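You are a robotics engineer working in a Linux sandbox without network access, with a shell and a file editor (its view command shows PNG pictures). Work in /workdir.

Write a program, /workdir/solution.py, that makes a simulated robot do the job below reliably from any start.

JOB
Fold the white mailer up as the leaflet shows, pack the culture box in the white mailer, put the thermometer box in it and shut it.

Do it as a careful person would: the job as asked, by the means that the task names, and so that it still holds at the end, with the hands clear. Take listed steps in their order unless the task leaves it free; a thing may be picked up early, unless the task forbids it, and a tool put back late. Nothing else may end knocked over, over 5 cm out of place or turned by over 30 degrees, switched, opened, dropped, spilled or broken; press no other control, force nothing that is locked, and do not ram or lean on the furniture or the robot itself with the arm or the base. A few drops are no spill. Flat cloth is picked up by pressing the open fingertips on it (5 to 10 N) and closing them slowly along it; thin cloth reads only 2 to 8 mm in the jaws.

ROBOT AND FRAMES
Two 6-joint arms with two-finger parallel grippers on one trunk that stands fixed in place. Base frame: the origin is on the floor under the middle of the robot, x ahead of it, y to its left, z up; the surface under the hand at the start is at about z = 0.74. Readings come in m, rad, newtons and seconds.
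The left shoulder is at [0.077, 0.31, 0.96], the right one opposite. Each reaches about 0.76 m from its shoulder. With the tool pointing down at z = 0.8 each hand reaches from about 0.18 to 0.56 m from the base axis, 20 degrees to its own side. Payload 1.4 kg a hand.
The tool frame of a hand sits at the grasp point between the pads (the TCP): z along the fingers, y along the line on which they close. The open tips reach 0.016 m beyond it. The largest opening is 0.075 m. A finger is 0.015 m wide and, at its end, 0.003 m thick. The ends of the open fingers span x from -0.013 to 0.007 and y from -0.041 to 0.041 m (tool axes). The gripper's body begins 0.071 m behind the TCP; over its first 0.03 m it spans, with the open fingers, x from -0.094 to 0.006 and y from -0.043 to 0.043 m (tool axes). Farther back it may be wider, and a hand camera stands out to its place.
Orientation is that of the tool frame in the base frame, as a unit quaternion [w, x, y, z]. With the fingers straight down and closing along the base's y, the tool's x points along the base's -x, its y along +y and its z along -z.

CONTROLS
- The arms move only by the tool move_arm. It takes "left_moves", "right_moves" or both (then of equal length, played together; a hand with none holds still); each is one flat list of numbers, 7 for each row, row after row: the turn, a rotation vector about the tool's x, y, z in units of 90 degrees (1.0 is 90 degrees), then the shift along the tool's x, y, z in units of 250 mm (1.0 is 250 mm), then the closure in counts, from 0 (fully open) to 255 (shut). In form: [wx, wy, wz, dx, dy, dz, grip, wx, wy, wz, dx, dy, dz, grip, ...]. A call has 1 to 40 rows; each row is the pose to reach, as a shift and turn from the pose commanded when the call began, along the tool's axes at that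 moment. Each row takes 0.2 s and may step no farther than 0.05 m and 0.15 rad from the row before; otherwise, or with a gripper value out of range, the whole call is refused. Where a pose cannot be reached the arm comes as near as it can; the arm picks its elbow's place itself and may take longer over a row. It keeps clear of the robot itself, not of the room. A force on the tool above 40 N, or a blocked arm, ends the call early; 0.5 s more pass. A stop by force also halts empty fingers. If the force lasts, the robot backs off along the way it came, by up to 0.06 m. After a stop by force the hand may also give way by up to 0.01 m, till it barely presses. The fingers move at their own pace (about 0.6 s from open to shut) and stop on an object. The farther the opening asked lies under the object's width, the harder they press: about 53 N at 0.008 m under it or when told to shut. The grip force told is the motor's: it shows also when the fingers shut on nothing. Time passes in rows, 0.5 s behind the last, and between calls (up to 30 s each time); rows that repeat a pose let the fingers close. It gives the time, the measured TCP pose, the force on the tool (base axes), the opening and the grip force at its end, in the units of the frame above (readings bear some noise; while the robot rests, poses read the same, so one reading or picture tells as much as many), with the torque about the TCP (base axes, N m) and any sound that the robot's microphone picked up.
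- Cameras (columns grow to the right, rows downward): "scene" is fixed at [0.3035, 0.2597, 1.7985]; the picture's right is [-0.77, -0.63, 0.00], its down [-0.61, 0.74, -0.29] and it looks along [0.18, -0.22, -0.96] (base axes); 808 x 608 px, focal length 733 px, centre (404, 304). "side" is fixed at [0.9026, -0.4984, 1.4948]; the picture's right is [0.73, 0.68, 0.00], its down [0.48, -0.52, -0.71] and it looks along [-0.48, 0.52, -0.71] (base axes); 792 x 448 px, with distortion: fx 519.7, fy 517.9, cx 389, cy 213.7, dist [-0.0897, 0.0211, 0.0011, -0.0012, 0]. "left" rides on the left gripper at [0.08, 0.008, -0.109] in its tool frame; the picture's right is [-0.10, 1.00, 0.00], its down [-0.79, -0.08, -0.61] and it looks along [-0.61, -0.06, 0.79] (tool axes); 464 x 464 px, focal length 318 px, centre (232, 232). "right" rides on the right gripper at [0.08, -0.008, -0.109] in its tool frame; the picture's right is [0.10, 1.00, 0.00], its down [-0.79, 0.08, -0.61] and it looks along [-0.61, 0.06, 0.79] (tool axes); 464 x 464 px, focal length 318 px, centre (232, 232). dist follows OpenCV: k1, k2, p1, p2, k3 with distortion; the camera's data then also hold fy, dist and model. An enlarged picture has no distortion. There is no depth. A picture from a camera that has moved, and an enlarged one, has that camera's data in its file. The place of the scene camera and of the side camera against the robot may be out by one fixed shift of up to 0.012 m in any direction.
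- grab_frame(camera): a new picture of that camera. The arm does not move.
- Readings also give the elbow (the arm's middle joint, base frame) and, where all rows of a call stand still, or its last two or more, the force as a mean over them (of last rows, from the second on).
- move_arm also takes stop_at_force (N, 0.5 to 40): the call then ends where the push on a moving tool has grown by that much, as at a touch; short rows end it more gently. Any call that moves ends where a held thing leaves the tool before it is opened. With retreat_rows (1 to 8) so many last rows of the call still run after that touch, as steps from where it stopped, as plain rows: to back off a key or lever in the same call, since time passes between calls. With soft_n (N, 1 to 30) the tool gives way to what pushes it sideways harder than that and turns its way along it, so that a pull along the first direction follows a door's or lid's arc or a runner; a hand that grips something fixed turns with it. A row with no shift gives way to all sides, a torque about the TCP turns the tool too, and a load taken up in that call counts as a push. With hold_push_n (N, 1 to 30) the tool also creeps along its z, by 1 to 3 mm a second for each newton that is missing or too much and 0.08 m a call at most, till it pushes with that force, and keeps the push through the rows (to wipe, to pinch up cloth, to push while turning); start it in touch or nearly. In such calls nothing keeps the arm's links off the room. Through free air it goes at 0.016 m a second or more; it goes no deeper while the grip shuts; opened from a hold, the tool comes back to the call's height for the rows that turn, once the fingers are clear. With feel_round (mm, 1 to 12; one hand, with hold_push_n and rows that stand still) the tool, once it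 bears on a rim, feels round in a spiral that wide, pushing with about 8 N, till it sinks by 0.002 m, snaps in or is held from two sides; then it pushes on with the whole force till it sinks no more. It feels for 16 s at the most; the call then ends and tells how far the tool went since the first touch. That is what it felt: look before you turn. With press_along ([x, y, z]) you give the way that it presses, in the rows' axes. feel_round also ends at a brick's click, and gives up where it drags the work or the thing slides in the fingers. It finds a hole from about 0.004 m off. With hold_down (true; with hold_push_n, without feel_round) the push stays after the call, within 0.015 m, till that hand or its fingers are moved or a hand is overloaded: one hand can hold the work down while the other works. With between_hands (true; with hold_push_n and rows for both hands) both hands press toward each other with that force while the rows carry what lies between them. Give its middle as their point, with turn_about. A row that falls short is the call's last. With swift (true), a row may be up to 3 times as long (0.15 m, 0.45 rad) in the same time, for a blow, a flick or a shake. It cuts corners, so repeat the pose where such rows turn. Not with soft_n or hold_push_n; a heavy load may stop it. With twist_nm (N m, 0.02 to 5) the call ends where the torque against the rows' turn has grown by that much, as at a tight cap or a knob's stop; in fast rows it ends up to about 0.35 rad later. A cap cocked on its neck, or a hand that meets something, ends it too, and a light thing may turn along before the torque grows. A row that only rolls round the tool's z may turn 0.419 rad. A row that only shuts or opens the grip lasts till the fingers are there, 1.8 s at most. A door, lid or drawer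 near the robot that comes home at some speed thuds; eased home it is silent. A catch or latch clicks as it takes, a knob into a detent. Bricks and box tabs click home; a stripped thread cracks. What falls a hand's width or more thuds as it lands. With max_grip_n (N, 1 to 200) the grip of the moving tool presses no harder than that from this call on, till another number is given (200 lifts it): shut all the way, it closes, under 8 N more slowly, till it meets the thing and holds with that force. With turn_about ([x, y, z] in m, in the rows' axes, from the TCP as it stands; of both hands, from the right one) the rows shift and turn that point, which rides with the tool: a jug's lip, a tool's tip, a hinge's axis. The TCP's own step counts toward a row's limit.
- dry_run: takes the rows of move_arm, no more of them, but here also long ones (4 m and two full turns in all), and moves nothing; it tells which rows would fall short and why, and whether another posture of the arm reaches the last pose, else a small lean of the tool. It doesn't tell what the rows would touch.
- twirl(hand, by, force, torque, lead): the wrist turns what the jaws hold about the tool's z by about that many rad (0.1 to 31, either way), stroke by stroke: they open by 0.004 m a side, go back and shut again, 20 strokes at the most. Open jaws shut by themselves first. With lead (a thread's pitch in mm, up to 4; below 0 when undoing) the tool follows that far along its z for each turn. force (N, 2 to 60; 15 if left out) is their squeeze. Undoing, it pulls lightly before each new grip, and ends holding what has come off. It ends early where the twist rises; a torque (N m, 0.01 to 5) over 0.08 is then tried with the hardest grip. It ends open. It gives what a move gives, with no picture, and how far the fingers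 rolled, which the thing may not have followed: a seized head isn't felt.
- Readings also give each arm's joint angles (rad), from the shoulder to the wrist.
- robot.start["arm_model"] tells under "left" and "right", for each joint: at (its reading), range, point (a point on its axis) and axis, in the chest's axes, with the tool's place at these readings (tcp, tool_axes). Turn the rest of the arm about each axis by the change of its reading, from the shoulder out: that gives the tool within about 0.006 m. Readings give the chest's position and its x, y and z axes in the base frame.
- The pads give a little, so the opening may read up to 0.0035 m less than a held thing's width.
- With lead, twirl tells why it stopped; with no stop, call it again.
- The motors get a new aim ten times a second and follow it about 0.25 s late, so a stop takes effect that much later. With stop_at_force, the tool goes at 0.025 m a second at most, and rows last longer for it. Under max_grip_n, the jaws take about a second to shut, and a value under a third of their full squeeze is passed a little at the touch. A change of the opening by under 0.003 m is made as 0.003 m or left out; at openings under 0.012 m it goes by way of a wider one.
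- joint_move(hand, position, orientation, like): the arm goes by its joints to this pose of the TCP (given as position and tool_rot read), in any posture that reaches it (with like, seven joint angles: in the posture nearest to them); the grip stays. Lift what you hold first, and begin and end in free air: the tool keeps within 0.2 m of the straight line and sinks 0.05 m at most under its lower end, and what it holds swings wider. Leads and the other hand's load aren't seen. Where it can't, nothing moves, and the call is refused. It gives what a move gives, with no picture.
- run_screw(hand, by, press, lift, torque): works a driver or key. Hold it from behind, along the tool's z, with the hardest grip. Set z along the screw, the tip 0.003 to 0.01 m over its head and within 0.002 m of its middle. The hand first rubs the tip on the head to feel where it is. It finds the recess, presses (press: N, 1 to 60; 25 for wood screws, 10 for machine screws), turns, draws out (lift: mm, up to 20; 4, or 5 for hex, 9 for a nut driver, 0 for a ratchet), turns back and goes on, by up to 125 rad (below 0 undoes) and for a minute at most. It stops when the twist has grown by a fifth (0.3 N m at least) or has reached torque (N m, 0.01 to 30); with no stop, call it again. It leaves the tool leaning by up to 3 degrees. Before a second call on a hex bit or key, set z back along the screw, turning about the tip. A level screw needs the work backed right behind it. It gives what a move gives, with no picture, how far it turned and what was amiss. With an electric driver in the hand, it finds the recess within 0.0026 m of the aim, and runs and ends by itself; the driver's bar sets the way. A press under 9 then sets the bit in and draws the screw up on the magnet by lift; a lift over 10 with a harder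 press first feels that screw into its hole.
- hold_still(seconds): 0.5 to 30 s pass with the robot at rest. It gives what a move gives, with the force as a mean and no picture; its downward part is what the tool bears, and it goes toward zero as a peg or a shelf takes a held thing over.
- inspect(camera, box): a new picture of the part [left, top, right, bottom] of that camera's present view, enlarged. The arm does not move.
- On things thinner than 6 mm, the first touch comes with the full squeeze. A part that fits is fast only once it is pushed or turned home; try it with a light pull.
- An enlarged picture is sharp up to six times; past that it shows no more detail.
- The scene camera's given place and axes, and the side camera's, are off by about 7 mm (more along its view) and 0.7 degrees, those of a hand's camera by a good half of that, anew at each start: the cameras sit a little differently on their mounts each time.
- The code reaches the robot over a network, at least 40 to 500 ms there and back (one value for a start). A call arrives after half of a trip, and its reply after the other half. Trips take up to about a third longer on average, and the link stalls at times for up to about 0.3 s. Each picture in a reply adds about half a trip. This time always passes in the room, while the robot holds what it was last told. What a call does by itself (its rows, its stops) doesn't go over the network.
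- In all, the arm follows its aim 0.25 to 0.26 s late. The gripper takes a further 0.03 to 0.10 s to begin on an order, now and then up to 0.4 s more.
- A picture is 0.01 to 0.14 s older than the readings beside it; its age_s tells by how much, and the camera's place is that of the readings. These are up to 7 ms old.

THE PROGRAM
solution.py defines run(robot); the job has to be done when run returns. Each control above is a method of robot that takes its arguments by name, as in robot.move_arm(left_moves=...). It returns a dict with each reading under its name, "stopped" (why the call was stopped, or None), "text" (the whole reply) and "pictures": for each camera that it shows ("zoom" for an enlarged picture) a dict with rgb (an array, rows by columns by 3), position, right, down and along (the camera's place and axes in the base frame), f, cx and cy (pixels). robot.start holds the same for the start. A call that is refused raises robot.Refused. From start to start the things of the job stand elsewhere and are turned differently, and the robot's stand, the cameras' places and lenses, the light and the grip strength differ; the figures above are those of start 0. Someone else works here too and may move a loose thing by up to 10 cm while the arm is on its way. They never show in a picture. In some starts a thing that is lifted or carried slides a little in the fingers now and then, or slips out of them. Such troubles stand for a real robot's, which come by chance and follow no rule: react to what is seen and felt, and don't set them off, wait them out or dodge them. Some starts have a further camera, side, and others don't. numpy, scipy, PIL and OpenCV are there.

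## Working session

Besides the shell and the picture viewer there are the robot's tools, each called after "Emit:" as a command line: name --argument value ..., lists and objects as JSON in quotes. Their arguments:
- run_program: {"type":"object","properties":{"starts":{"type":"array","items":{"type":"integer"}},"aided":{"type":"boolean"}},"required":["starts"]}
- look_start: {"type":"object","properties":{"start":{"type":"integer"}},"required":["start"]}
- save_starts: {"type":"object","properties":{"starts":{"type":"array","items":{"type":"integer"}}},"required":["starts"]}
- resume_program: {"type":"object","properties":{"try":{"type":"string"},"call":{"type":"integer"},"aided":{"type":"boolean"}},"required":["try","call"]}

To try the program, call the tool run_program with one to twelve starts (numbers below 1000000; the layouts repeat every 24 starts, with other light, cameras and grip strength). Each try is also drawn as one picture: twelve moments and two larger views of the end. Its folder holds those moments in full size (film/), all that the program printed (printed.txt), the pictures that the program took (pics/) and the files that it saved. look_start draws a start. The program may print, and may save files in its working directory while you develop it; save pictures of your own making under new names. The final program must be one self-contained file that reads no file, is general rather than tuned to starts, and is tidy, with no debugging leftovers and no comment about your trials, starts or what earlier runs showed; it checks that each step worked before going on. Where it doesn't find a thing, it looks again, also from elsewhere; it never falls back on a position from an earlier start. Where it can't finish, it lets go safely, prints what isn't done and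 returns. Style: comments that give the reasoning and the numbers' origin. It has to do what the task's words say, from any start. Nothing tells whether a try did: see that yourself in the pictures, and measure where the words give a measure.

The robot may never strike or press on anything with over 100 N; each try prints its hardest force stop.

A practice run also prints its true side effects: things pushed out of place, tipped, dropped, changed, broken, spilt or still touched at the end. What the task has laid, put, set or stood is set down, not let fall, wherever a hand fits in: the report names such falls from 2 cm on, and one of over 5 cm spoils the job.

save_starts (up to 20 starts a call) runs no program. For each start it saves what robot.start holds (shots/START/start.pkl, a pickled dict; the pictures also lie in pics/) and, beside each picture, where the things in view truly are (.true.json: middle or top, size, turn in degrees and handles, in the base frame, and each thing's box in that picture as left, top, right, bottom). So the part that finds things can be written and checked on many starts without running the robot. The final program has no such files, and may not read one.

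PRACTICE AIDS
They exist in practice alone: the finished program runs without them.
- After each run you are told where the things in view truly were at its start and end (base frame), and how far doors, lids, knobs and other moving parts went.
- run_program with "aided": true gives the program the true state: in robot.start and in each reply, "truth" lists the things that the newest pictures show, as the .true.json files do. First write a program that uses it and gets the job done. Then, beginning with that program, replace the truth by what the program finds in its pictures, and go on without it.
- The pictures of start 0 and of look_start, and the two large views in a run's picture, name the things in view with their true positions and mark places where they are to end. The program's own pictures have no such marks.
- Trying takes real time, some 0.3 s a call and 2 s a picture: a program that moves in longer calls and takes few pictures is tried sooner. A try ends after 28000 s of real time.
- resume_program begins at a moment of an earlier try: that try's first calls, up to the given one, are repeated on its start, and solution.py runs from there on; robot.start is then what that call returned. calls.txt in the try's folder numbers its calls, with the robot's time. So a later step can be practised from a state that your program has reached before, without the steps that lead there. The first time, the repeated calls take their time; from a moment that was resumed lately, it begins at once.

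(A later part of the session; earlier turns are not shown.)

```bash
cd /workdir/src; cat d_rig.py
```

```text
from c_shape import *


# ------------------------------------------------- where the hands truly are
def gravity_torques(hand, q):
    """Rough torques of the arm's own weight; they only serve to scale its sag."""
    t, pts, axes = forward(hand, q)
    masses = np.array([0, 1.4, 1.0, 0.45, 0.4, 0.6])
    centres = np.array([pts[0], (pts[1] + pts[2]) / 2, (pts[2] + pts[3]) / 2, (pts[3] + pts[4]) / 2, pts[5],
                        apply(t, [-0.044, 0, -0.09])])
    moments = np.cumsum((masses[:, None] * centres)[::-1], 0)[::-1] - np.cumsum(masses[::-1])[::-1, None] * pts
    return -9.81 * (moments[:, 1] * axes[:, 0] - moments[:, 0] * axes[:, 1])


class Arm:
    """The readings come from the motors. What lies between them and the true tool pose is
    fitted at each start: the joints' zero errors, sag and play, and the place of the arm's foot."""

    # zero errors (rad), sag (rad / N m), play (rad), foot (rad, m): typical values and their spread
    MEAN = np.r_[np.zeros(6), [0, 7e-4, 5e-4, 9e-3, 0.012, 0], [-0.0023, -0.0012, -5e-4, -9e-4, -0.0025, -0.0013],
                 [0, -0.015, 0, 0, 0, 0]]
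    SIGMA = np.r_[[0.02, 0.015, 0.02, 0.05, 0.04, 0.03], [1e-6, 5e-4, 1e-3, 5e-3, 8e-3, 1e-6], np.full(6, 8e-4),
                  [0.006, 0.01, 0.015, 0.025, 0.025, 0.005]]
    # How far a command has to lead each joint before friction lets it move (rad), as read in free air.
    FRICTION = np.array([0.0065, 0.027, 0.019, 0.024, 0.016, 0.012])
    # The joints' stiffness (N m / rad), from the forces read while pressing on the table.
    STIFFNESS = np.array([70, 75, 70, 12, 10, 8])

    def __init__(self, hand):
        self.hand = hand
        self.errors = self.MEAN.copy()
        self.mount = None
        self.friction = self.FRICTION.copy()
        self.droop = np.zeros(6)
        self.q = None
        self.heading = np.zeros(6)
        self.command = None
        self.goal = None
        self.lags = []
        self.opening = OPEN

    def foot(self, errors):
        shoulder = pose(None, LINES[self.hand][0][0])
        return shoulder @ twist(errors[18:]) @ inv(shoulder)

    def true_pose(self, q=None, heading=None, errors=None):
        q, heading = (self.q, self.heading) if q is None else (q, heading)
        e = self.errors if errors is None else errors
        bent = q + e[:6] + e[6:12] * gravity_torques(self.hand, q) + e[12:18] * heading
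        return self.foot(e) @ forward(self.hand, bent)[0]

    def motor_angles(self, t):
        """Motor angles that put the tool truly at t (play aside), and their margin to the limits."""
        e = self.errors
        q, margin = inverse(self.hand, inv(self.foot(e)) @ t)
        q = q - e[:6] - e[6:12] * gravity_torques(self.hand, q)
        return q, min(margin, (q - Q_MIN).min(), (Q_MAX - q).min())

    def shortfall(self):
        """The further force that would bring the fingertip from where it is to where it should be."""
        t, pts, axes = forward(self.hand, self.q)
        levers = np.cross(axes, apply(t, [0, self.goal.y, TIP_Z]) - pts)
        miss = self.goal.tip() - apply(self.true_pose(), [0, self.goal.y, TIP_Z])
        return np.linalg.solve(levers.T @ (levers / self.STIFFNESS[:, None]), miss)

    def calibrate(self, told_mount, fingers, views):
        """Fit the errors to camera poses that were measured on the blank."""
        def weight(information, floor):
            spread = np.linalg.inv(information + np.eye(6)) + np.diag(floor ** 2)
            return np.linalg.cholesky(np.linalg.inv(spread)).T

        # What the model leaves unexplained is about 2 mrad and 0.5 mm.
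        weights = [weight(v[3], np.array([0.002] * 3 + [0.0005] * 3)) for v in views]
        finger_weight = weight(fingers[1], np.array([0.002] * 3 + [0.0005] * 3))

        def misses(x):
            errors, mount = self.MEAN + x[:24] * self.SIGMA, told_mount @ twist(x[24:] * MOUNT_SIGMA)
            out = [x, finger_weight @ (x[24:] * MOUNT_SIGMA - fingers[0])]
            for (q, heading, seen, _), w in zip(views, weights):
                d = inv(seen) @ self.true_pose(q, heading, errors) @ mount
                out.append(w @ np.r_[rotvec(d[:3, :3]), d[:3, 3]])
            return np.concatenate(out)

        fit = least_squares(misses, np.zeros(30), loss="soft_l1", f_scale=2.5, max_nfev=25)
        self.errors = self.MEAN + fit.x[:24] * self.SIGMA
        self.mount = told_mount @ twist(fit.x[24:] * MOUNT_SIGMA)
        return np.sqrt(np.mean(fit.fun[36:] ** 2))


class Trouble(Exception):
    """A step went wrong; the text says how."""


class Slipped(Trouble):
    """What the fingers held has left them."""


class Aim:
    """What a hand is to do at one moment: its true pose, its opening, and the force (base
    axes) with which it pushes at a fingertip, which lies at this y of the tool."""

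    def __init__(self, t, gap, push=0, y=0.0):
        self.t, self.gap, self.push, self.y = t, gap, np.zeros(3) + push, y

    def tip(self):
        return apply(self.t, [0, self.y, TIP_Z])

    def towards(self, other, s):
        """Part of the way to another aim; the fingertip goes straight."""
        y = self.y + s * (other.y - self.y)
        r = blend(self.t, other.t, s)[:3, :3]
        tip = self.tip() + s * (other.tip() - self.tip())
        return Aim(pose(r, tip - r @ [0, y, TIP_Z]), self.gap + s * (other.gap - self.gap),
                   self.push + s * (other.push - self.push), y)

    def shifted(self, by):
        return Aim(pose(None, by) @ self.t, self.gap, y=self.y)

    def pushing(self, force):
        aim = copy.copy(self)
        aim.push = np.zeros(3) + force
        return aim


def through(start, aims, step=0.012):
    """One aim for each row of 0.2 s: at most step (m), and 6 rad or 600 N for each metre of it."""
    path = []
    for b in aims:
        a = path[-1] if path else start
        d, turned = apart(a.t, b.t)
        n = int(max(d, turned / 6, np.linalg.norm(b.push - a.push) / 600, abs(b.gap - a.gap) / 2) / step) + 1
        path += [a.towards(b, (i + 1) / n) for i in range(n)]
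    return path


class Rig:
    """Both arms, driven along true poses with their errors and friction allowed for."""

    def __init__(self, robot):
        self.robot = robot
        self.arms = {hand: Arm(hand) for hand in HANDS}
        self.reply = None
        self.grip_limit = 200
        self.clicks = 0
        self.note(robot.start)
        for hand, arm in self.arms.items():
            arm.mount = inv(self.read_pose(hand)) @ Picture(robot.start["pictures"][hand]).told

    def read_pose(self, hand):
        w, x, y, z = self.reply[hand + "_tool_rot"]
        return pose(Rotation.from_quat([x, y, z, w]).as_matrix(), self.reply[hand + "_position"])

    def note(self, reply):
        self.reply = reply
        self.clicks += sum(line.count("click") for line in reply["text"].splitlines() if line.startswith("heard"))
        for hand, arm in self.arms.items():
            arm.q = np.array(reply[hand + "_joint angles"])[[0, 1, 3, 4, 5, 6]]
            arm.opening = reply[hand + "_gripper_width"]
        return reply

    def take_over(self, hand):
        """Rows count from the last command, which no reading tells: give one that is known."""
        arm = self.arms[hand]
        t = forward(hand, arm.q)[0]
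        x, y, z, w = Rotation.from_matrix(t[:3, :3]).as_quat()
        self.note(self.robot.joint_move(hand=hand, position=t[:3, 3].tolist(), orientation=[w, x, y, z],
                                        like=np.insert(arm.q, 2, 0).tolist()))
        self.resume(hand, t)

    def resume(self, hand, command=None):
        """Go on from where a hand is."""
        arm = self.arms[hand]
        arm.command, arm.heading = self.read_pose(hand) if command is None else command, np.zeros(6)
        arm.goal = Aim(arm.true_pose(), arm.goal.gap if arm.goal else OPEN)

    def commands(self, arm, path):
        """Joint commands for a path. The joints are springs with friction: each is led by its
        friction the way it moves, and by the twist that gives the wanted force."""
        mark, out = arm.motor_angles(arm.goal.t)[0], []
        for aim in path:
            q, margin = arm.motor_angles(aim.t)
            if margin < -0.03:
                raise Trouble("the %s hand cannot reach %s" % (arm.hand, np.round(aim.tip(), 3)))
            # A joint turns round only once the path has gone back by more than the readings' grain.
            moved = np.abs(q - mark) > np.where((q - mark) * arm.heading > 0, 0, 0.002)
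            arm.heading = np.where(moved, np.sign(q - mark), arm.heading)
            mark = np.where(moved, q, mark)
            lead = arm.heading * (arm.friction - arm.errors[12:18]) - arm.droop
            t, pts, axes = forward(arm.hand, q)
            lead += np.cross(axes, apply(t, [0, aim.y, TIP_Z]) - pts) @ aim.push / arm.STIFFNESS
            out.append(np.r_[np.clip(q + lead, Q_MIN + 0.002, Q_MAX - 0.002), aim.gap])
        arm.goal = path[-1]
        return out

    def follow(self, rest=1, **paths):
        """Move the named hands along their paths, together; rest more rows let them settle."""
        wanted = {hand: self.commands(self.arms[hand], path) for hand, path in paths.items()}
        last = {hand: np.r_[inverse(hand, self.arms[hand].command)[0], qs[0][6]] for hand, qs in wanted.items()}
        rows = {hand: [] for hand in paths}
        for k in range(max(map(len, wanted.values())) + rest):
            aim = {hand: qs[min(k, len(qs) - 1)] for hand, qs in wanted.items()}
            gaps = [apart(forward(hand, last[hand])[0], forward(hand, aim[hand])[0]) for hand in paths]
            # Rows are put in where a step would pass the robot's limits of 0.05 m and 0.15 rad.
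            n = max(max(int(d / 0.046), int(a / 0.14)) for d, a in gaps) + 1
            for hand in paths:
                rows[hand] += [last[hand] + (aim[hand] - last[hand]) * (i + 1) / n for i in range(n)]
            last = aim
        for k in range(0, len(rows[hand]), 40):
            moves = {}
            for hand in paths:
                arm, numbers = self.arms[hand], []
                for q in rows[hand][k:k + 40]:
                    t = forward(hand, q)[0]
                    d = inv(arm.command) @ t
                    closure = round(255 * np.clip(1 - q[6] / OPEN, 0, 1))
                    numbers += [*(rotvec(d[:3, :3]) / (np.pi / 2)), *(d[:3, 3] / 0.25), closure]
                moves[hand + "_moves"] = [float(v) for v in numbers]
                arm.command = t
            reply = self.note(self.robot.move_arm(**moves, max_grip_n=self.grip_limit))
            # After a stop or a row that fell short, the command is no longer the one that was sent.
            trouble = reply["stopped"] or next((key for key in reply if "out of reach" in key), None)
            if trouble:
                for hand in paths:
                    if "now the measured one" in trouble:
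                        self.resume(hand)
                    else:
                        self.take_over(hand)
                raise (Slipped if "held thing" in trouble else Trouble)(trouble)

    def go(self, hand, *aims, step=0.012, rest=1):
        self.follow(rest, **{hand: through(self.arms[hand].goal, aims, step)})

    def swing(self, hand, target, start=None, step=0.035):
        """A path to an aim that is straight in the joints, for long ways through free air."""
        arm = self.arms[hand]
        start = start or arm.goal
        a, b = arm.motor_angles(start.t)[0], arm.motor_angles(target.t)[0]
        n = max(int(np.abs(b - a).max() / (3 * step)), int(apart(start.t, target.t)[0] / step)) + 1
        return [Aim(arm.true_pose(a + (b - a) * (i + 1) / n, 0), target.gap) for i in range(n - 1)] + [target]

    def learn_friction(self, hand):
        """After a move through free air, each joint trails its command by its friction and droop."""
        arm = self.arms[hand]
        arm.lags.append((arm.heading, inverse(hand, arm.command)[0] - arm.q))
        headings, lags = (np.array(v) for v in zip(*arm.lags))
        for i in range(6):
            rows = np.r_[np.c_[headings[:, i], -np.ones(len(lags))], np.eye(2)]
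            arm.friction[i], arm.droop[i] = np.linalg.lstsq(rows, np.r_[lags[:, i], arm.FRICTION[i], 0], rcond=None)[0]

    def hand_picture(self, hand):
        arm = self.arms[hand]
        pic = Picture(self.robot.grab_frame(camera=hand)["pictures"][hand])
        pic.pose = arm.true_pose() @ arm.mount
        pic.hide([apply(arm.true_pose(), p) for p in hand_parts(arm.opening)[:9]], 6)
        return pic

    def body(self, hand):
        """Convex pieces that cover a hand and its arm."""
        arm = self.arms[hand]
        t = arm.true_pose()
        pts = apply(arm.foot(arm.errors), forward(hand, arm.q)[1])
        ball = 0.05 * np.concatenate([np.eye(3), -np.eye(3), box_corners(*[(-0.577, 0.577)] * 3)])
        links = [np.concatenate([pts[i] + ball, pts[i + 1] + ball]) for i in (1, 2, 3)]
        return [apply(t, p) for p in hand_parts(arm.opening)] + links
```

```bash
cd /workdir/src; cat f_moves.py g_fold.py
```

```text
from e_survey import *


# ------------------------------------------------------ moves at the mailer
# Places are given in mm in the mailer's frame and for its right half (x > 0), which
# the right hand serves; with side = -1 they are mirrored for the left hand.
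HAND_AT = {1: "right", -1: "left"}
PRESS = (0, 0, -20)


def attitude(side, lean, bearing, roll):
    """Tool axes in the mailer's frame, from degrees. The hand leans towards its own side
    (bearing 0) or the front (90); its camera faces the front (roll 0) or the middle (90)."""
    lean, bearing, roll = np.radians([lean, bearing, roll])
    axis = [np.sin(bearing), side * np.cos(bearing), 0]
    return turn(axis, lean) @ turn(EZ, -side * roll) @ frame(-EZ, -EY)


def of(panel, side):
    """The name of a panel on one side."""
    return panel if panel in PANELS else (panel, side)


class Mover(Survey):
    def pictures(self):
        """The mailer as the scene camera and both hands see it."""
        corners = [apply(t, np.c_[PANELS[name][3], 0 * PANELS[name][3][:, 0]])
                   for name, t in panel_poses(self.base, self.angles).items()]
        pics = [self.scene_picture(np.concatenate(corners), 25)]
        for hand, other in (HANDS, HANDS[::-1]):
            pics.append(self.hand_picture(hand))
            pics[-1].hide(self.body(other), 6)
        return pics

    def look(self, *searches):
        """Measure the mailer anew. Each search is (crease, least, most degrees) for a crease
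        that has been worked on; the rest is followed up from where it was."""
        shape = fit_shape(self.pictures(), self.base, self.angles, (20, 12, 6, 3, 3))
        for search in searches:
            shape = shape.searched(*search)
        self.base, self.angles = shape.base, shape.angles
        return shape

    def at(self, side, point, posture, gap=0, finger=0, push=(0, 0, 0)):
        """An aim with a fingertip at point. finger 0 is the middle between the tips, 1 the
        finger that is nearer the mailer's middle at roll 0, and -1 the other."""
        mirror = np.array([side, 1, 1])
        r = attitude(side, *posture) if np.ndim(posture) == 1 else posture
        y = side * finger * 0.522 * gap / 1000
        tip = mirror * np.asarray(point, float) / 1000
        return Aim(self.base @ pose(r, tip - r @ [0, y, TIP_Z]), gap / 1000, self.base[:3, :3] @ (mirror * push), y)

    def arc(self, side, panel, creases, keys, finger=0):
        """Aims that keep a fingertip behind a panel while creases fold.

        Each key is (angle, place, posture, opening, push), with place and push as they would be
        in the flat blank; a push of one number is square to the panel.
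        """
        keys = np.array([np.hstack([*key[1:4], key[4] * (1 if np.ndim(key[4]) else EZ), key[0]]) for key in keys], float)
        mirror, aims = np.array([side, 1, 1]), []
        for a, b in zip(keys, keys[1:]):
            n = int(np.abs(b - a)[10:].sum() / 8) + 1
            for k in (a + (b - a) * i / n for i in range(bool(aims), n + 1)):
                angles = {**self.angles, **{of(crease, side): np.radians(v) for crease, v in zip(creases, k[10:])}}
                t = panel_poses(np.eye(4), angles)[of(panel, side)]
                aims.append(self.at(side, 1000 * mirror * apply(t, mirror * k[:3] / 1000), k[3:6], k[6], finger,
                                    mirror * (t[:3, :3] @ (mirror * k[7:10]))))
                aims[-1].angles, aims[-1].axes = angles, self.base[:3, :3] @ t[:3, :3]
        return aims

    def sweep(self, side, aims, most=6):
        """Push along an arc. The arm gives 5 mm for each newton, so after every few aims the
        push is corrected, by most newtons at most, for what the fingertip lags behind."""
        hand, extra = HAND_AT[side], np.zeros(3)
        for k in list(range(0, len(aims), 2)) + [len(aims) - 1]:
            self.go(hand, *[aim.pushing(aim.push + aim.axes @ extra) for aim in aims[k:k + 2]])
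            axes = aims[k:k + 2][-1].axes
            self.trace(hand, axes)
            extra += 0.6 * axes.T @ self.arms[hand].shortfall()
            extra *= min(1, most / (np.linalg.norm(extra) + 1e-9))

    def ready(self, side):
        """Where a hand waits: beside the mailer, clear of all its flaps."""
        return self.at(side, (240, -45, 170), (45, 10, -10), 75)

    def travel(self, side, *aims):
        """Through free air by way of these aims."""
        hand, path = HAND_AT[side], []
        for aim in aims:
            path += self.swing(hand, aim, path[-1] if path else None)
        self.follow(0, **{hand: path})

    def backed(self, aim, by):
        """An aim drawn back along its fingers."""
        return aim.shifted(-by / 1000 * aim.t[:3, 2])

    def hold(self, side, point, posture, height=80, gap=0):
        """Press a flat panel to the table."""
        aim = self.at(side, point, posture, gap)
        self.travel(side, self.aside(side, self.backed(aim, height)), self.backed(aim, height))
        self.go(HAND_AT[side], self.backed(aim, 12), step=0.02, rest=0)
        self.go(HAND_AT[side], aim, aim.pushing(PRESS), step=0.007)
        # A call is stopped at 40 N; short of that, the harder the better.
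        push = 20 + np.clip(32 - self.reply[HAND_AT[side] + "_force"][2], -8, 15)
        self.go(HAND_AT[side], aim.pushing(-push * EZ))

    def leave(self, side, height=80):
        """Draw a hand back along its fingers and take it aside."""
        hand = HAND_AT[side]
        aim = self.arms[hand].goal.pushing(0)
        self.go(hand, aim, self.backed(aim, height), step=0.02, rest=0)
        self.travel(side, self.aside(side, self.arms[hand].goal), self.ready(side))

    def aside(self, side, aim):
        """An aim moved up and out of the mailer, where the hand can turn without meeting the lid."""
        x, y, z = 1000 * apply(inv(self.base), aim.tip())
        aim = aim.shifted(self.base[:3, :3] @ [side * max(0, 150 - side * x), 0, max(0, 110 - z)] / 1000)
        while self.margin(side, aim) < min(0.08, self.margin(side, self.ready(side)) - 0.01):
            aim = aim.towards(self.ready(side), 0.15)
        return aim

    def margin(self, side, aim):
        return self.arms[HAND_AT[side]].motor_angles(aim.t)[1]

    def crack(self, side, point, outward, span, lean, roll, to=40):
        """Break a crease of the flat blank with one hand.

        Nothing fits under flat board. So one fingertip presses at point, just inside the
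        crease, and the other closes on the flap's edge. The hand then rolls about the first
        tip, and the second pad lifts the edge by friction.
        """
        hand = HAND_AT[side]
        outward = np.array([side * outward[0], outward[1], 0])
        upright = attitude(side, lean, 90 * abs(outward[0]), roll)
        finger = -side * np.sign(upright[:, 1] @ outward)

        def pinch(degrees, gap, squeeze=0, push=(0, 0, -22)):
            rolled = turn(np.cross(outward, EZ), np.radians(degrees)) @ upright
            aim = self.at(side, (*point, 3), rolled, gap, finger, push)
            aim.gap -= squeeze / 1000
            return aim

        # Rolled by -3.5 degrees, the outer tip is down on the table, 3 mm under the inner one.
        start = pinch(-3.5, 75).pushing(0)
        self.travel(side, start.shifted(0.07 * EZ))
        self.go(hand, start.shifted(0.01 * EZ), step=0.02, rest=2)
        self.go(hand, start, pinch(-3.5, 75, push=(0, 0, -8)), step=0.005)
        # The edge takes about 2.5 N to lift and the inner tip slips at 11 N (friction is 0.5).
        self.grip_limit = 9
        gap = span / 1.044 - 1.5
        self.go(hand, pinch(-3.5, gap, push=(0, 0, -8)), rest=3)
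        self.go(hand, pinch(-3.5, gap), pinch(-3.5, gap, 12), rest=2)
        gap = 1000 * self.arms[hand].opening
        try:
            # The edge comes 3 mm nearer to the inner tip as it rises.
            self.go(hand, pinch(-3.5, gap, 12), pinch(3, gap, 12), step=0.002, rest=0)
            self.go(hand, pinch(to, gap - 3, 12), step=0.008)
            self.rep(hand, "rolled "+self.ang(*self.watch))
        except Slipped:
            pass
        self.grip_limit = 200
        self.go(hand, pinch(to, 75), pinch(to, 75).pushing(0), pinch(to / 2, 75).shifted(0.04 * EZ),
                start.shifted(0.08 * EZ), step=0.016, rest=0)
from f_moves import *


class Folder(Mover):
    def expect(self, crease, side, degrees):
        self.angles[of(crease, side)] = np.radians(degrees)

    def hold_front(self, side):
        hand, posture = HAND_AT[side], (33, 0, -90)
        aim = self.at(side, (48, -64, 22), posture, 36)
        self.travel(side, self.backed(aim, 75))
        self.go(hand, aim, step=0.016)
        aim = self.at(side, (48, -61.5, 22), posture)
        self.go(hand, aim, rest=2)
        self.go(hand, aim.pushing(PRESS))
        self.rep(hand, "holding")
        self.expect("front", side, 90)

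    def leave_front(self, side):
        aim = self.at(side, (48, -62, 22), (33, 0, -90), 24)
        self.go(HAND_AT[side], self.arms[HAND_AT[side]].goal.pushing(0), aim, rest=1)
        self.leave(side, 75)

    def raise_front(self):
        self.crack(1, (70, -51), (0, -1), 73.7, 18, -90, 42)
        self.expect("front", 1, 20)
        self.travel(1, self.ready(1))
        self.look(("front", 0, 45))
        self.hold(-1, (35, 30, 3), (35, -5, 0))
        rest = np.degrees(self.angles["front"])
        low, high = (26, 40, -90), (24, 35, -90)
        keys = [(rest, (55, -135, -17), low, 75, 0), (rest + 2, (55, -115, -11), low, 75, (0, 2, 0.5)),
                (35, (55, -107, -14), low, 75, (0, 2, 2)), (55, (55, -106, -7), low, 75, (0, 1, 3.5)),
                (75, (55, -112, -1), low, 75, 4.5), (100, (55, -113, -2), high, 75, 5), (130, (55, -113, -2), high, 75, 5),
                (145, (55, -113, -1), high, 75, 9), (162, (55, -114, -1), high, 75, 20)]
        aims = self.arc(1, "front", ["front"], keys, 1)
        self.travel(1, aims[0].shifted(0.05 * EZ))
        self.go("right", aims[0])
        self.sweep(1, aims)
        self.peek("front over")
        keys = [keys[-1], (140, (55, -113, -1), high, 75, 3), (90, (55, -113, -4), high, 75, 0),
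                (75, (55, -150, -8), high, 75, 0)]
        self.go("right", *self.arc(1, "front", ["front"], keys, 1), step=0.02, rest=0)
        self.expect("front", 1, 86)
        self.leave(1, 20)
        self.leave(-1)
        self.look(("front", 0, 110), (("front ear", 1), -60, 20), (("front ear", -1), -60, 20))

    def raise_back(self):
        self.look()
        self.crack(1, (79, 197), (1, 0), 67.5, 39, 0, 38)
        self.expect("wing", 1, 20)
        self.travel(1, self.ready(1))
        self.look((("wing", 1), 0, 45))
        self.hold(-1, (40, -18, 3), (20, 0, -90))
        keys = [(0, (172, 196, 5), (57, 15, 0), 0, 0), (2, (132, 196, 0), (57, 15, 0), 0, 0), (13, (118, 192, -12), (66, 15, 0), 0, 1),
                (35, (90, 185, -14), (76, 15, 15), 0, 1.2), (55, (82, 170, -9), (78, 3, 35), 0, 1.6),
                (70, (80, 160, -6), (72, -7, 55), 0, 2), (82, (76, 156, -5), (69, -10, 58), 0, 2.2)]
        aims = self.arc(1, "back", ["back"], keys)
        self.travel(1, aims[0].shifted(0.06 * EZ))
        self.go("right", aims[0])
        self.sweep(1, aims, 3)
        slack = (36, (88, 183, -14), (76, 13, 18), 0, 0)
        self.go("right", *self.arc(1, "back", ["back"], keys[:3:-1] + [slack]), step=0.02)
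        self.expect("back", 1, 45)
        self.go("left", self.arms["left"].goal.pushing((0, 0, 0)), self.at(-1, (85, -18, 60), (20, 0, -90)), step=0.02, rest=0)
        self.hold(-1, (196, -10, 3), (25, 20, 60), 50)
        keys = [slack] + keys[4:] + [(110, (72, 146, -5), (52, -28, 60), 0, 2.8), (135, (70, 118, -3), (36, -30, 60), 0, 4.5),
                                     (145, (70, 114, -3), (32, -30, 60), 0, 9), (162, (70, 114, -2), (28, -30, 60), 0, 20)]
        self.sweep(1, self.arc(1, "back", ["back"], keys), 3)
        self.peek("back over")
        keys = [keys[-1], keys[-3][:4] + (2,), keys[-4][:4] + (1,), (95, (76, 150, -6), (62, -15, 60), 0, 0), (86, (110, 150, -10), (60, -3, 50), 0, 0),
                (82, (180, 150, -14), (50, 15, 30), 0, 0)]
        self.go("right", *self.arc(1, "back", ["back"], keys), step=0.02, rest=0)
        self.expect("back", 1, 82)
        self.leave(1, 30)
        self.leave(-1)
        self.look(("back", 0, 110), ("lid", -20, 40), (("back ear", 1), -60, 20), (("back ear", -1), -60, 20))

    def fold_ear(self, side, ear):
        way = 1 if ear == "back ear" else -1
        rest = np.degrees(self.angles[ear, side])
        postures = {-1: [(25, 45, -80), (38, 22, -84), (45, 14, -86), (46, 8, -86), (45, 2, -88), (41, -5, -94)],
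                    1: [(58, -10, -8), (60, -8, -10), (60, 6, -10), (60, 29, -7), (43, 62, -32), (51, 65, -30)]}[way]
        keys = [(a, (x, 84 * way, -6), posture, 0, push) for a, x, posture, push in zip(
            (min(rest, 0) - 11, 10, 50, 90, 130, 161), (152, 146, 145, 145, 145, 145), postures, (0, 0.8, 1.3, 1.6, 1.7, 2))]
        aims = self.arc(side, ear, [ear], keys)
        self.travel(side, self.backed(aims[0], 35).shifted(0.025 * EZ))
        self.go(HAND_AT[side], aims[0])
        self.sweep(side, aims, 2)
        self.rep(HAND_AT[side], self.ang(*self.watch))
        back = [keys[-1], keys[-2][:4] + (0.7,), keys[-3][:4] + (0,), (60,) + keys[2][1:4] + (0,)]
        self.go(HAND_AT[side], *self.arc(side, ear, [ear], back), step=0.02, rest=0)
        self.expect(ear, side, 85)
        self.leave(side, 50)

    def fold_ears(self, side):
        self.hold_front(-side)
        for ear in ("front ear", "back ear"):
            self.fold_ear(side, ear)
        self.leave_front(-side)
        self.look((("front ear", side), -30, 110), (("back ear", side), -30, 110))

    def right_wall(self, side, wall):
        rest = np.degrees(self.angles[wall])
        if wall == "back":
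            place = (130, 188, -6)
            keys = [(rest - 7, place, (70, 15, 10), 0, 0), (rest, place, (69, 10, 10), 0, 0.2), (95, place, (66, 0, 10), 0, 0.8)]
        else:
            place, posture = (86, -104, -6), (36, 25, -90)
            keys = [(rest - 14, place, posture, 0, 0), (rest, place, posture, 0, 0.5), (95, place, posture, 0, 2.5)]
        aims = self.arc(side, "wing" if wall == "back" else wall, [wall], keys)
        start = self.backed(aims[0], 50)
        self.travel(side, start)
        self.go(HAND_AT[side], aims[0])
        self.sweep(side, aims, 1.5)
        self.go(HAND_AT[side], aims[1].pushing(0), start, step=0.016, rest=0)
        self.expect(wall, side, 85)
        self.travel(side, self.aside(side, start), self.ready(side))

    def fold_side(self, side):
        hand = HAND_AT[side]
        self.crack(side, (167, -5), (1, 0), 68, 24, 0, 33)
        self.expect("inner", side, 13)
        self.travel(side, self.ready(side))
        self.look((("inner", side), 0, 40))
        self.hold_front(-side)
        low, creases = (54, 16, 0), ["outer", "top", "inner"]
        entry = self.at(side, (255, -15, 7), low)
        self.travel(side, entry.shifted(0.06 * EZ))
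        self.go(hand, entry, self.at(side, (226, -15, 6), low), step=0.008)
        near, far = (192, -18, -1), (215, -18, -1)
        keys = [((0, 0, 14), (219, -16, -6), low, 0, 0.3), ((15, 10, 30), (215, -18, -1), (52, 19, 0), 0, 1),
                ((50, 8, 26), (205, -18, -1), (47, 23, 0), 0, 1.2), ((86, 8, 25), near, (42, 28, 0), 0, 2),
                ((90, 18, 32), near, (40, 30, 0), 20, (1, 0, 4.5)), ((90, 45, 33), near, (36, 37, 0), 48, (1, 0, 4.5)),
                ((88, 88, 33), near, (29, 52, 0), 48, (0.5, 0, 4)), ((88, 92, 38), far, (28, 62, 0), 56, 2.2)]
        self.sweep(side, self.arc(side, "inner", creases, keys, 1), 2)
        self.clicks = 0
        self.grip_limit = 25
        keys = [keys[-1], ((89, 92, 55), far, (27, 74, 0), 39, 1), ((89, 92, 70), far, (26, 90, 0), 24, 0)]
        self.go(hand, *self.arc(side, "inner", creases, keys, 1), step=0.008)
        shut = self.at(side, (100, -18, 25), (26, 90, 0))
        self.grip_limit = 200
        self.go(hand, shut.pushing(3 * EZ), rest=4)
        self.rep(hand, self.ang(*self.watch))
        self.grip_limit = 10
        self.go(hand, shut, rest=3)
        for depth in (0.003, 0.007, 0.011):
            if self.clicks < 2:
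                self.go(hand, shut.shifted(-depth * EZ).pushing(-13 * EZ), step=0.008)
                self.rep(hand, self.ang(*self.watch))
        self.go(hand, shut.shifted(-0.005 * EZ), rest=0)
        self.grip_limit = 200
        self.go(hand, Aim(shut.t, 0.03), rest=1)
        self.expect("outer", side, 90)
        self.expect("top", side, 80)
        self.expect("inner", side, 99)
        self.go(hand, self.arms[hand].goal.shifted(0.06 * EZ), step=0.02, rest=0)
        if self.clicks < 2:
            aim = self.at(side, (98, -8, 67), (12, 30, -90))
            self.travel(side, self.backed(aim, 25))
            self.go(hand, self.backed(aim, 6), aim)
            for force in (7, 15, 25):
                if self.clicks < 2:
                    self.go(hand, aim.pushing(-force * EZ))
            self.go(hand, aim, self.backed(aim, 30), rest=0)
        self.travel(side, self.aside(side, self.arms[hand].goal), self.ready(side))
        self.leave_front(-side)
        self.look((("outer", side), 0, 100))
```

```bash
cd /workdir/src; cat c_see.py c_shape.py
```

```text
from b_model import *


# ---------------------------------------------------------------- pictures
class Picture:
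    """One picture with its pinhole camera; pose has the axes right, down, along."""

    def __init__(self, data):
        self.rgb = np.ascontiguousarray(data["rgb"])
        self.f, self.centre = data["f"], np.array([data["cx"], data["cy"]]) - 0.5
        if data.get("dist") is not None:
            had = np.array([[self.f, 0, self.centre[0]], [0, data.get("fy", self.f), self.centre[1]], [0, 0, 1]])
            wanted = had.copy()
            wanted[1, 1] = self.f
            self.rgb = cv2.undistort(self.rgb, had, np.asarray(data["dist"], float), None, wanted)
        u, _, vt = np.linalg.svd(np.stack([data["right"], data["down"], data["along"]], 1))
        self.told = pose(u @ vt, data["position"])
        self.pose = self.told
        self.hidden = np.zeros(self.rgb.shape[:2], np.uint8)
        # The wood is brown and the board white: the blue channel parts them best.
        self.blue = cv2.GaussianBlur(self.rgb[..., 2].astype(np.float32), (0, 0), 0.7)

    def project(self, pts, at=None):
        p = apply(inv(self.pose if at is None else at), pts)
        return self.centre + self.f * p[..., :2] / np.maximum(p[..., 2:], 0.01)

    def on_plane(self, uv, z):
        uv = np.asarray(uv, float)
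        rays = np.concatenate([(uv - self.centre) / self.f, np.ones(uv.shape[:-1] + (1,))], -1) @ self.pose[:3, :3].T
        return self.pose[:3, 3] + rays * (z - self.pose[2, 3]) / np.minimum(rays[..., 2:], -1e-3)

    def hide(self, parts, margin):
        """Mark the pixels that these convex pieces cover, and a margin in pixels round them."""
        for part in parts:
            depth = apply(inv(self.pose), part)[:, 2]
            if depth.max() > 0.02:
                hull = cv2.convexHull(np.clip(self.project(part), -9999, 9999).astype(np.int32))
                cv2.fillConvexPoly(self.hidden, hull, 1)
                cv2.polylines(self.hidden, [hull], True, 1, 2 * margin + 1)

    def usable(self, uv):
        h, w = self.hidden.shape
        x, y = np.round(uv[..., 0]).astype(int), np.round(uv[..., 1]).astype(int)
        within = (x > 1) & (y > 1) & (x < w - 2) & (y < h - 2)
        return within & (self.hidden[np.clip(y, 0, h - 1), np.clip(x, 0, w - 1)] == 0)


def sample(image, uv):
    uv = uv.astype(np.float32)
    return cv2.remap(image, uv[..., 0], uv[..., 1], cv2.INTER_LINEAR, borderMode=cv2.BORDER_REPLICATE)


def picture_normals(pic, pts, normals, tangents):
    """Pixels of rim points, and the rim's outward normals in the picture."""
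    uv = pic.project(pts)
    t = pic.project(pts + 1e-3 * tangents) - uv
    n = np.stack([t[:, 1], -t[:, 0]], 1) / np.maximum(np.linalg.norm(t, axis=1), 1e-9)[:, None]
    flip = np.sum(n * (pic.project(pts + 1e-3 * normals) - uv), 1) < 0
    n[flip] *= -1
    return uv, n


def seek_rim(pic, uv, n, reach):
    """Along each normal, the nearest strong step from white board to something darker."""
    steps = np.arange(-reach - 2, reach + 2.01, 0.5 if reach < 8 else 1.0)
    k = 2 if reach < 8 else 1
    line = uv[:, None] + steps[None, :, None] * n[:, None]
    v = sample(pic.blue, line)
    drop = (v[:, :-2 * k] - v[:, 2 * k:]) * pic.usable(line)[:, k:-k]
    strength = drop / (v[:, :-2 * k] + 25)
    score = np.minimum(strength, 0.25) * (1 - 0.5 * (steps[k:-k] / (reach + 2)) ** 2)
    score[:, 1:-1] *= (drop[:, 1:-1] >= drop[:, :-2]) & (drop[:, 1:-1] >= drop[:, 2:])
    i = np.argmax(score[:, 1:-1], 1) + 1
    rows = np.arange(len(uv))
    a, b, c = drop[rows, i - 1], drop[rows, i], drop[rows, i + 1]
    fine = np.clip(0.5 * (a - c) / np.minimum(a - 2 * b + c, -1e-6), -0.5, 0.5)
    offset = steps[k:-k][i] + fine * (steps[1] - steps[0])
    return uv + offset[:, None] * n, (score[rows, i] > 0.06) & pic.usable(uv)


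def solve(residuals, x, prior, scale, rounds=4):
    """Gauss-Newton with Cauchy weights; prior(x) gives further residuals in sigmas.

    Returns the solution and the information matrix of the data alone.
    """
    x = np.array(x, float)
    for _ in range(rounds):
        r, p = residuals(x), prior(x)
        nudged = [x + 1e-5 * e for e in np.eye(len(x))]
        j = np.stack([residuals(y) - r for y in nudged], 1) / 1e-5
        jp = np.stack([prior(y) - p for y in nudged], 1) / 1e-5
        w = 1 / (1 + (r / scale) ** 2) / scale ** 2
        information = j.T @ (w[:, None] * j)
        x -= np.linalg.solve(information + jp.T @ jp, j.T @ (w * r) + jp.T @ p)
    return x, information


RIM, RIM_OUT = blank_outline(0.004)
# How far a hand camera may sit off its told place (rad, m): the task's figures.
MOUNT_SIGMA = np.array([0.005] * 3 + [0.003, 0.003, 0.005])


def place_camera(pic, base, reaches=(40, 40, 25, 15, 8, 4, 3, 3)):
    """Move a picture's camera till the flat blank at base fits what it shows.

    Returns the information matrix of the camera's pose (a twist in its own frame)
    and the share of the rim in view that was found within a pixel.
    """
    pts, out = apply(base, RIM), RIM_OUT @ base[:3, :3].T
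    start = pic.pose
    x = np.zeros(6)
    sigma = np.array([0.06] * 3 + [0.015] * 3)
    for reach in reaches:
        uv, n = picture_normals(pic, pts, out, np.cross(EZ, out))
        seen, ok = seek_rim(pic, uv, n, reach)
        if ok.sum() < 20:
            return np.zeros((6, 6)), 0.0
        x, information = solve(lambda v: np.sum((pic.project(pts[ok], start @ twist(v)) - seen[ok]) * n[ok], 1),
                               x, lambda v: v / sigma, max(0.6, reach / 5), 3)
        pic.pose = start @ twist(x)
    miss = np.abs(np.sum((pic.project(pts) - seen) * n, 1))
    return information, np.sum(ok & (miss < 1)) / max(1, pic.usable(uv).sum())


def finger_rim(opening):
    """Points, outward normals and tangents of the fingers' outline as their own camera sees it.

    The shape (mm) was fitted to hand-camera pictures at several openings. The fingers
    travel 4.4 % farther than the opening reads, as their pads overlap when shut.
    """
    half = 522 * opening
    back, thick = [-10, -5, 0, 6, 12, 20, 30, 40], [2.9, 3.8, 4.7, 5.7, 7.0, 10.4, 14.6, 18.8]
    rim = []
    for s in (1, -1):
        for b in np.arange(-10, 38, 2.0):
            t, t1 = np.interp([b, b + 1], back, thick)
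            rim.append([(6.5, s * (half + t), -b), (0, s, 0), (0, s * (t1 - t), -1)])
        if opening > 0.03:
            rim += [[(-6 - k, s * (half - 1.26 + 0.071 * k), 16 - k), (0, -s, 0), (-1, 0, -1)] for k in range(3, 45, 3)]
        rim += [[(6.5, s * (half + (1.2 if opening > 0.03 else 0.3)), 16.6), (1, 0, 1), (0, 1, 0)]] * 3
    rim = np.array(rim, float)
    return rim[:, 0] / 1000, rim[:, 1], rim[:, 2]


def fit_mount(shots, mount):
    """The camera's true place on its hand, from the fingers' outline in (picture, opening) pairs."""
    x = np.zeros(6)
    views = []
    for pic, opening in shots:
        view = copy.copy(pic)
        view.hidden = np.zeros_like(pic.hidden)
        view.blue = cv2.GaussianBlur(pic.rgb[..., 0].astype(np.float32), (0, 0), 0.7)
        views.append((view, finger_rim(opening)))
    for reach in (24, 24, 14, 8, 4, 3, 3):
        found = []
        for view, (pts, normals, tangents) in views:
            view.pose = mount @ twist(x)
            uv, n = picture_normals(view, pts, normals, tangents)
            seen, ok = seek_rim(view, uv, -n, reach)
            found.append((view, pts[ok], seen[ok], n[ok]))
        x, information = solve(
            lambda v: np.concatenate([np.sum((w.project(p, mount @ twist(v)) - s) * n, 1) for w, p, s, n in found]),
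            x, lambda v: v / MOUNT_SIGMA, max(0.5, reach / 5), 3)
    return x, information / len(shots)


def find_blank(pic):
    """Rough pose of the flat blank: its outline is matched to the white patches of a top view."""
    cell = 0.005
    xs, ys = np.arange(-0.1, 1.1, cell), np.arange(-0.7, 0.7, cell)
    grid = np.stack(list(np.meshgrid(xs, ys)) + [np.full((len(ys), len(xs)), TABLE)], -1)
    uv = pic.project(grid)
    known = pic.usable(uv)
    blue = sample(cv2.blur(pic.blue, (3, 3)), uv)
    level = cv2.threshold(blue[known].astype(np.uint8), 0, 255, cv2.THRESH_OTSU)[0]
    white = np.where(known, np.where(blue > level, 1, -1), 0).astype(np.float32)
    half = 68
    best = (-np.inf,)
    for yaw in np.radians(np.arange(0, 360, 3)):
        shape = np.zeros((2 * half + 1, 2 * half + 1), np.uint8)
        for panel in PANELS.values():
            corners = (panel[3] @ turn(EZ, yaw)[:2, :2].T / cell + half) * 16
            cv2.fillPoly(shape, [np.round(corners).astype(np.int32)], 1, shift=4)
        inner_band = shape - cv2.erode(shape, np.ones((7, 7), np.uint8))
        outer_band = cv2.dilate(shape, np.ones((7, 7), np.uint8)) - shape
        template = (0.2 * shape + inner_band - outer_band.astype(float)).astype(np.float32)
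        match = cv2.matchTemplate(white, template / np.abs(template).sum(), cv2.TM_CCORR)
        _, score, _, (i, j) = cv2.minMaxLoc(match)
        if score > best[0]:
            best = (score, pose(turn(EZ, yaw), [xs[i + half], ys[j + half], TABLE]))
    return best[1], best[0]


def slid(base, v):
    """A pose on the table, turned by v[0] and shifted by v[1:3] in its own axes."""
    return base @ pose(turn(EZ, v[0]), [v[1], v[2], 0])


def place_blank(pic, base, reaches=(20, 12, 6, 3, 3)):
    """Slide the flat blank till it fits the picture; also gives the share of its rim that was found."""
    for reach in reaches:
        out = RIM_OUT @ base[:3, :3].T
        uv, n = picture_normals(pic, apply(base, RIM), out, np.cross(EZ, out))
        seen, ok = seek_rim(pic, uv, n, reach)

        def misses(v):
            return np.sum((pic.project(apply(slid(base, v), RIM[ok])) - seen[ok]) * n[ok], 1)

        x, _ = solve(misses, np.zeros(3), lambda v: v / 0.1, max(0.6, reach / 5), 3)
        share = np.sum(np.abs(misses(x)) < 2) / max(1, pic.usable(uv).sum())
        base = slid(base, x)
    return base, share
from c_see import *

# ------------------------------------------------ the mailer, partly folded
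NAMES = list(PANELS)


def lineage(name):
    """A panel and those between it and the floor."""
    return [] if name is None else [name] + lineage(PANELS[name][0])


# MOVED[i, j]: crease j carries panel i.
MOVED = np.array([[crease in lineage(name) for crease in CREASES] for name in NAMES])


def blank_map():
    """Which panel covers each square millimetre of the flat blank (-1 for none)."""
    grid = np.stack(np.meshgrid(np.arange(-320, 320), np.arange(-320, 320), indexing="ij"), -1) / 1000 + 0.0005
    labels = np.full(grid.shape[:2], -1)
    for i, name in enumerate(NAMES):
        labels[inside(PANELS[name][3], grid)] = i
    for slot in SLOTS:
        labels[inside(slot, grid)] = -1
    return labels


BLANK_MAP = blank_map()


def panel_under(pts):
    cells = np.clip(np.floor(pts * 1000) + 320, 0, 639).astype(int)
    return BLANK_MAP[cells[..., 0], cells[..., 1]]


def panel_edges(step=0.005):
    """Points on all panels' edges: place, outward normal, panel, and whether the edge is a cut."""
    found = [along_outline(PANELS[name][3], step) + (i,) for i, name in enumerate(NAMES)]
    found += [along_outline(slot, step) + (0,) for slot in SLOTS]
    pts, out = (np.concatenate([f[k] for f in found]) for k in (0, 1))
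    owner = np.concatenate([np.full(len(f[0]), f[2]) for f in found])
    kin = np.array([[PANELS[a][0] == b or PANELS[b][0] == a or a == b for b in NAMES] + [False] for a in NAMES])
    return np.c_[pts, np.zeros(len(pts))], np.c_[out, np.zeros(len(pts))], owner, ~kin[owner, panel_under(pts + 0.002 * out)]


EDGE_AT, EDGE_OUT, EDGE_OWNER, EDGE_CUT = panel_edges()


def board_depth(pic, poses, uv):
    """How deep in the picture the nearest board lies at these pixels (inf for none)."""
    cameras = np.linalg.inv(poses) @ pic.pose
    rays = np.c_[(uv - pic.centre) / pic.f, np.ones(len(uv))] @ cameras[:, :3, :3].transpose(0, 2, 1)
    eyes = cameras[:, None, :3, 3]
    depth = (np.clip(eyes[..., 2], 0, BOARD) - eyes[..., 2]) / (rays[..., 2] + 1e-12)
    hit = panel_under(eyes[..., :2] + depth[..., None] * rays[..., :2]) == np.arange(len(NAMES))[:, None]
    return np.where(hit & (depth > 0), depth, np.inf).min(0)


def expected_steps(pic, base, angles):
    """Where a picture should step from white board to dark: to the table, or to a cut edge,
    which shows the brown flutes. Gives points, pixels, normals towards the dark, and panels."""
    poses = panel_poses(base, angles)
    poses = np.array([poses[name] for name in NAMES])
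    r, eye = poses[EDGE_OWNER, :3, :3], pic.pose[:3, 3]
    middle = np.einsum("nij,nj->ni", r, EDGE_AT + EZ * BOARD / 2) + poses[EDGE_OWNER, :3, 3]
    out = np.einsum("nij,nj->ni", r, EDGE_OUT)
    face = r[:, :, 2] * np.sign(np.sum(r[:, :, 2] * (eye - middle), 1))[:, None]
    near, far = middle + face * BOARD / 2, middle - face * BOARD / 2
    uv, n = picture_normals(pic, near, out - 0.05 * face * np.sign(np.sum(out * (eye - middle), 1))[:, None],
                            np.cross(face, out))
    far_uv = pic.project(far)
    width = np.maximum(np.sum((far_uv - uv) * n, 1), 0)
    within, beyond = board_depth(pic, poses, np.r_[uv - 2.5 * n, uv + (width[:, None] + 2.5) * n]).reshape(2, -1)
    shown = (np.minimum(within, beyond) > (near - eye) @ pic.pose[:3, 2] - 0.006) & pic.usable(uv)
    band = EDGE_CUT & (width > 1.5)
    first = shown & np.isfinite(within) & (band | np.isinf(beyond) & (EDGE_CUT | (width < 1.5)))
    second = shown & band & np.isfinite(beyond)
    third = shown & ~EDGE_CUT & (width >= 1.5) & np.isinf(beyond)
    return (np.r_[near[first], far[second | third]], np.r_[uv[first], far_uv[second | third]],
            np.r_[n[first], (n * np.where(second, -1, 1)[:, None])[second | third]],
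            np.r_[EDGE_OWNER[first], EDGE_OWNER[second | third]])


def step_strength(pic, uv, n, slack=1.5):
    """1 where a clear step to the dark lies within slack pixels, down to 0 where there is none."""
    if not len(uv):
        return np.zeros(0)
    offsets = np.arange(-slack - 1.5, slack + 1.51, 1.0)
    v = sample(pic.blue, uv[:, None] + offsets[None, :, None] * n[:, None])
    return np.clip(((v[:, :-3] - v[:, 3:]) / (v[:, :-3] + 25)).max(1) / 0.2, 0, 1)


def fit_shape(pics, base, angles, reaches=(12, 6, 3, 3), spread=0.12):
    """Slide the mailer and turn its creases, by about spread (rad) at most, till it fits the
    pictures. The first camera is taken as exact; the others, on the hands, may give a little."""
    start = np.array([angles.get(name, 0.0) for name in CREASES])
    a, count = start.copy(), 3 + len(CREASES)
    pics = [copy.copy(pic) for pic in pics]
    sigma = np.r_[0.1, 0.02, 0.02, np.full(len(a), spread), np.tile([0.005] * 3 + [0.0015] * 3, len(pics) - 1)]
    given = np.zeros(len(sigma) - count)
    for reach in reaches:
        poses = panel_poses(base, dict(zip(CREASES, a)))
        pivots = np.array([base[:3, 3]] + [apply(poses[name], PANELS[name][1]) for name in CREASES])
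        axes = np.array([EZ] + [poses[name][:3, :3] @ PANELS[name][2] for name in CREASES])
        rows, misses = [np.zeros((0, len(sigma)))], [[]]
        for k, pic in enumerate(pics):
            pts, uv, n, owner = expected_steps(pic, base, dict(zip(CREASES, a)))
            if len(pts) < 10:
                continue
            seen, ok = seek_rim(pic, uv, n, reach)
            ways = np.zeros((len(pts), len(sigma), 3))
            swings = np.cross(axes, pts[:, None] - pivots)
            ways[:, 0], ways[:, 1:3], ways[:, 3:count] = swings[:, 0], base[:3, :2].T, swings[:, 1:] * MOVED[owner][..., None]
            if k:
                own = count + 6 * (k - 1)
                ways[:, own:own + 3] = np.cross(pts[:, None] - pic.pose[:3, 3], pic.pose[:3, :3].T)
                ways[:, own + 3:own + 6] = -pic.pose[:3, :3].T
            rows.append(np.sum((pic.project(pts[:, None] + 1e-4 * ways) - uv[:, None]) * n[:, None], 2)[ok] / 1e-4)
            misses.append(np.sum((seen - uv) * n, 1)[ok])
        j, miss = np.concatenate(rows), np.concatenate(misses)
        scale, x = max(0.7, reach / 4), np.zeros(len(sigma))
        for _ in range(4):
            # Points on one edge err together, so each counts as if it were 3 times less sure.
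            w = 1 / (1 + ((miss - j @ x) / scale) ** 2) / (3 * scale) ** 2
            x = np.linalg.solve(j.T @ (w[:, None] * j) + np.diag(sigma ** -2),
                                j.T @ (w * miss) + np.r_[0, 0, 0, start - a, -given] / sigma ** 2)
        base, a, given = slid(base, x), a + x[3:count], given + x[count:]
        for pic, v in zip(pics[1:], x[count:].reshape(-1, 6)):
            pic.pose = pic.pose @ twist(v)
    return Shape(pics, base, dict(zip(CREASES, a)))


class Shape:
    """A pose of the mailer with its creases' angles, and how well the pictures bear it out."""

    def __init__(self, pics, base, angles, slack=1.5):
        self.pics, self.base, self.angles = pics, base, angles
        steps = [expected_steps(pic, base, angles) for pic in pics]
        self.owner = np.concatenate([s[3] for s in steps])
        self.strength = np.concatenate([step_strength(pic, s[1], s[2], slack) for pic, s in zip(pics, steps)])
        self.score = np.sum(self.strength - 0.5)

    def share(self, *names):
        """The share of these panels' edges (of all, if none is named) that the pictures show."""
        mine = np.isin(self.owner, [NAMES.index(name) for name in names or NAMES])
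        return self.strength[mine].sum() / max(mine.sum(), 5)

    def searched(self, crease, low, high):
        """The best fit with one crease anywhere between two angles (degrees)."""
        tried = np.radians(np.arange(low, high + 1, 1.5 if crease in ("back", "lid") else 3))
        scores = np.array([Shape(self.pics, self.base, {**self.angles, crease: a}, 3).score for a in tried])
        padded = np.r_[-np.inf, scores, -np.inf]
        peaks = sorted(np.flatnonzero((scores >= padded[:-2]) & (scores > padded[2:])), key=lambda i: -scores[i])
        fits = [fit_shape(self.pics, self.base, {**self.angles, crease: tried[i]}) for i in peaks[:2]]
        return max([self] + fits, key=lambda shape: shape.score)
```

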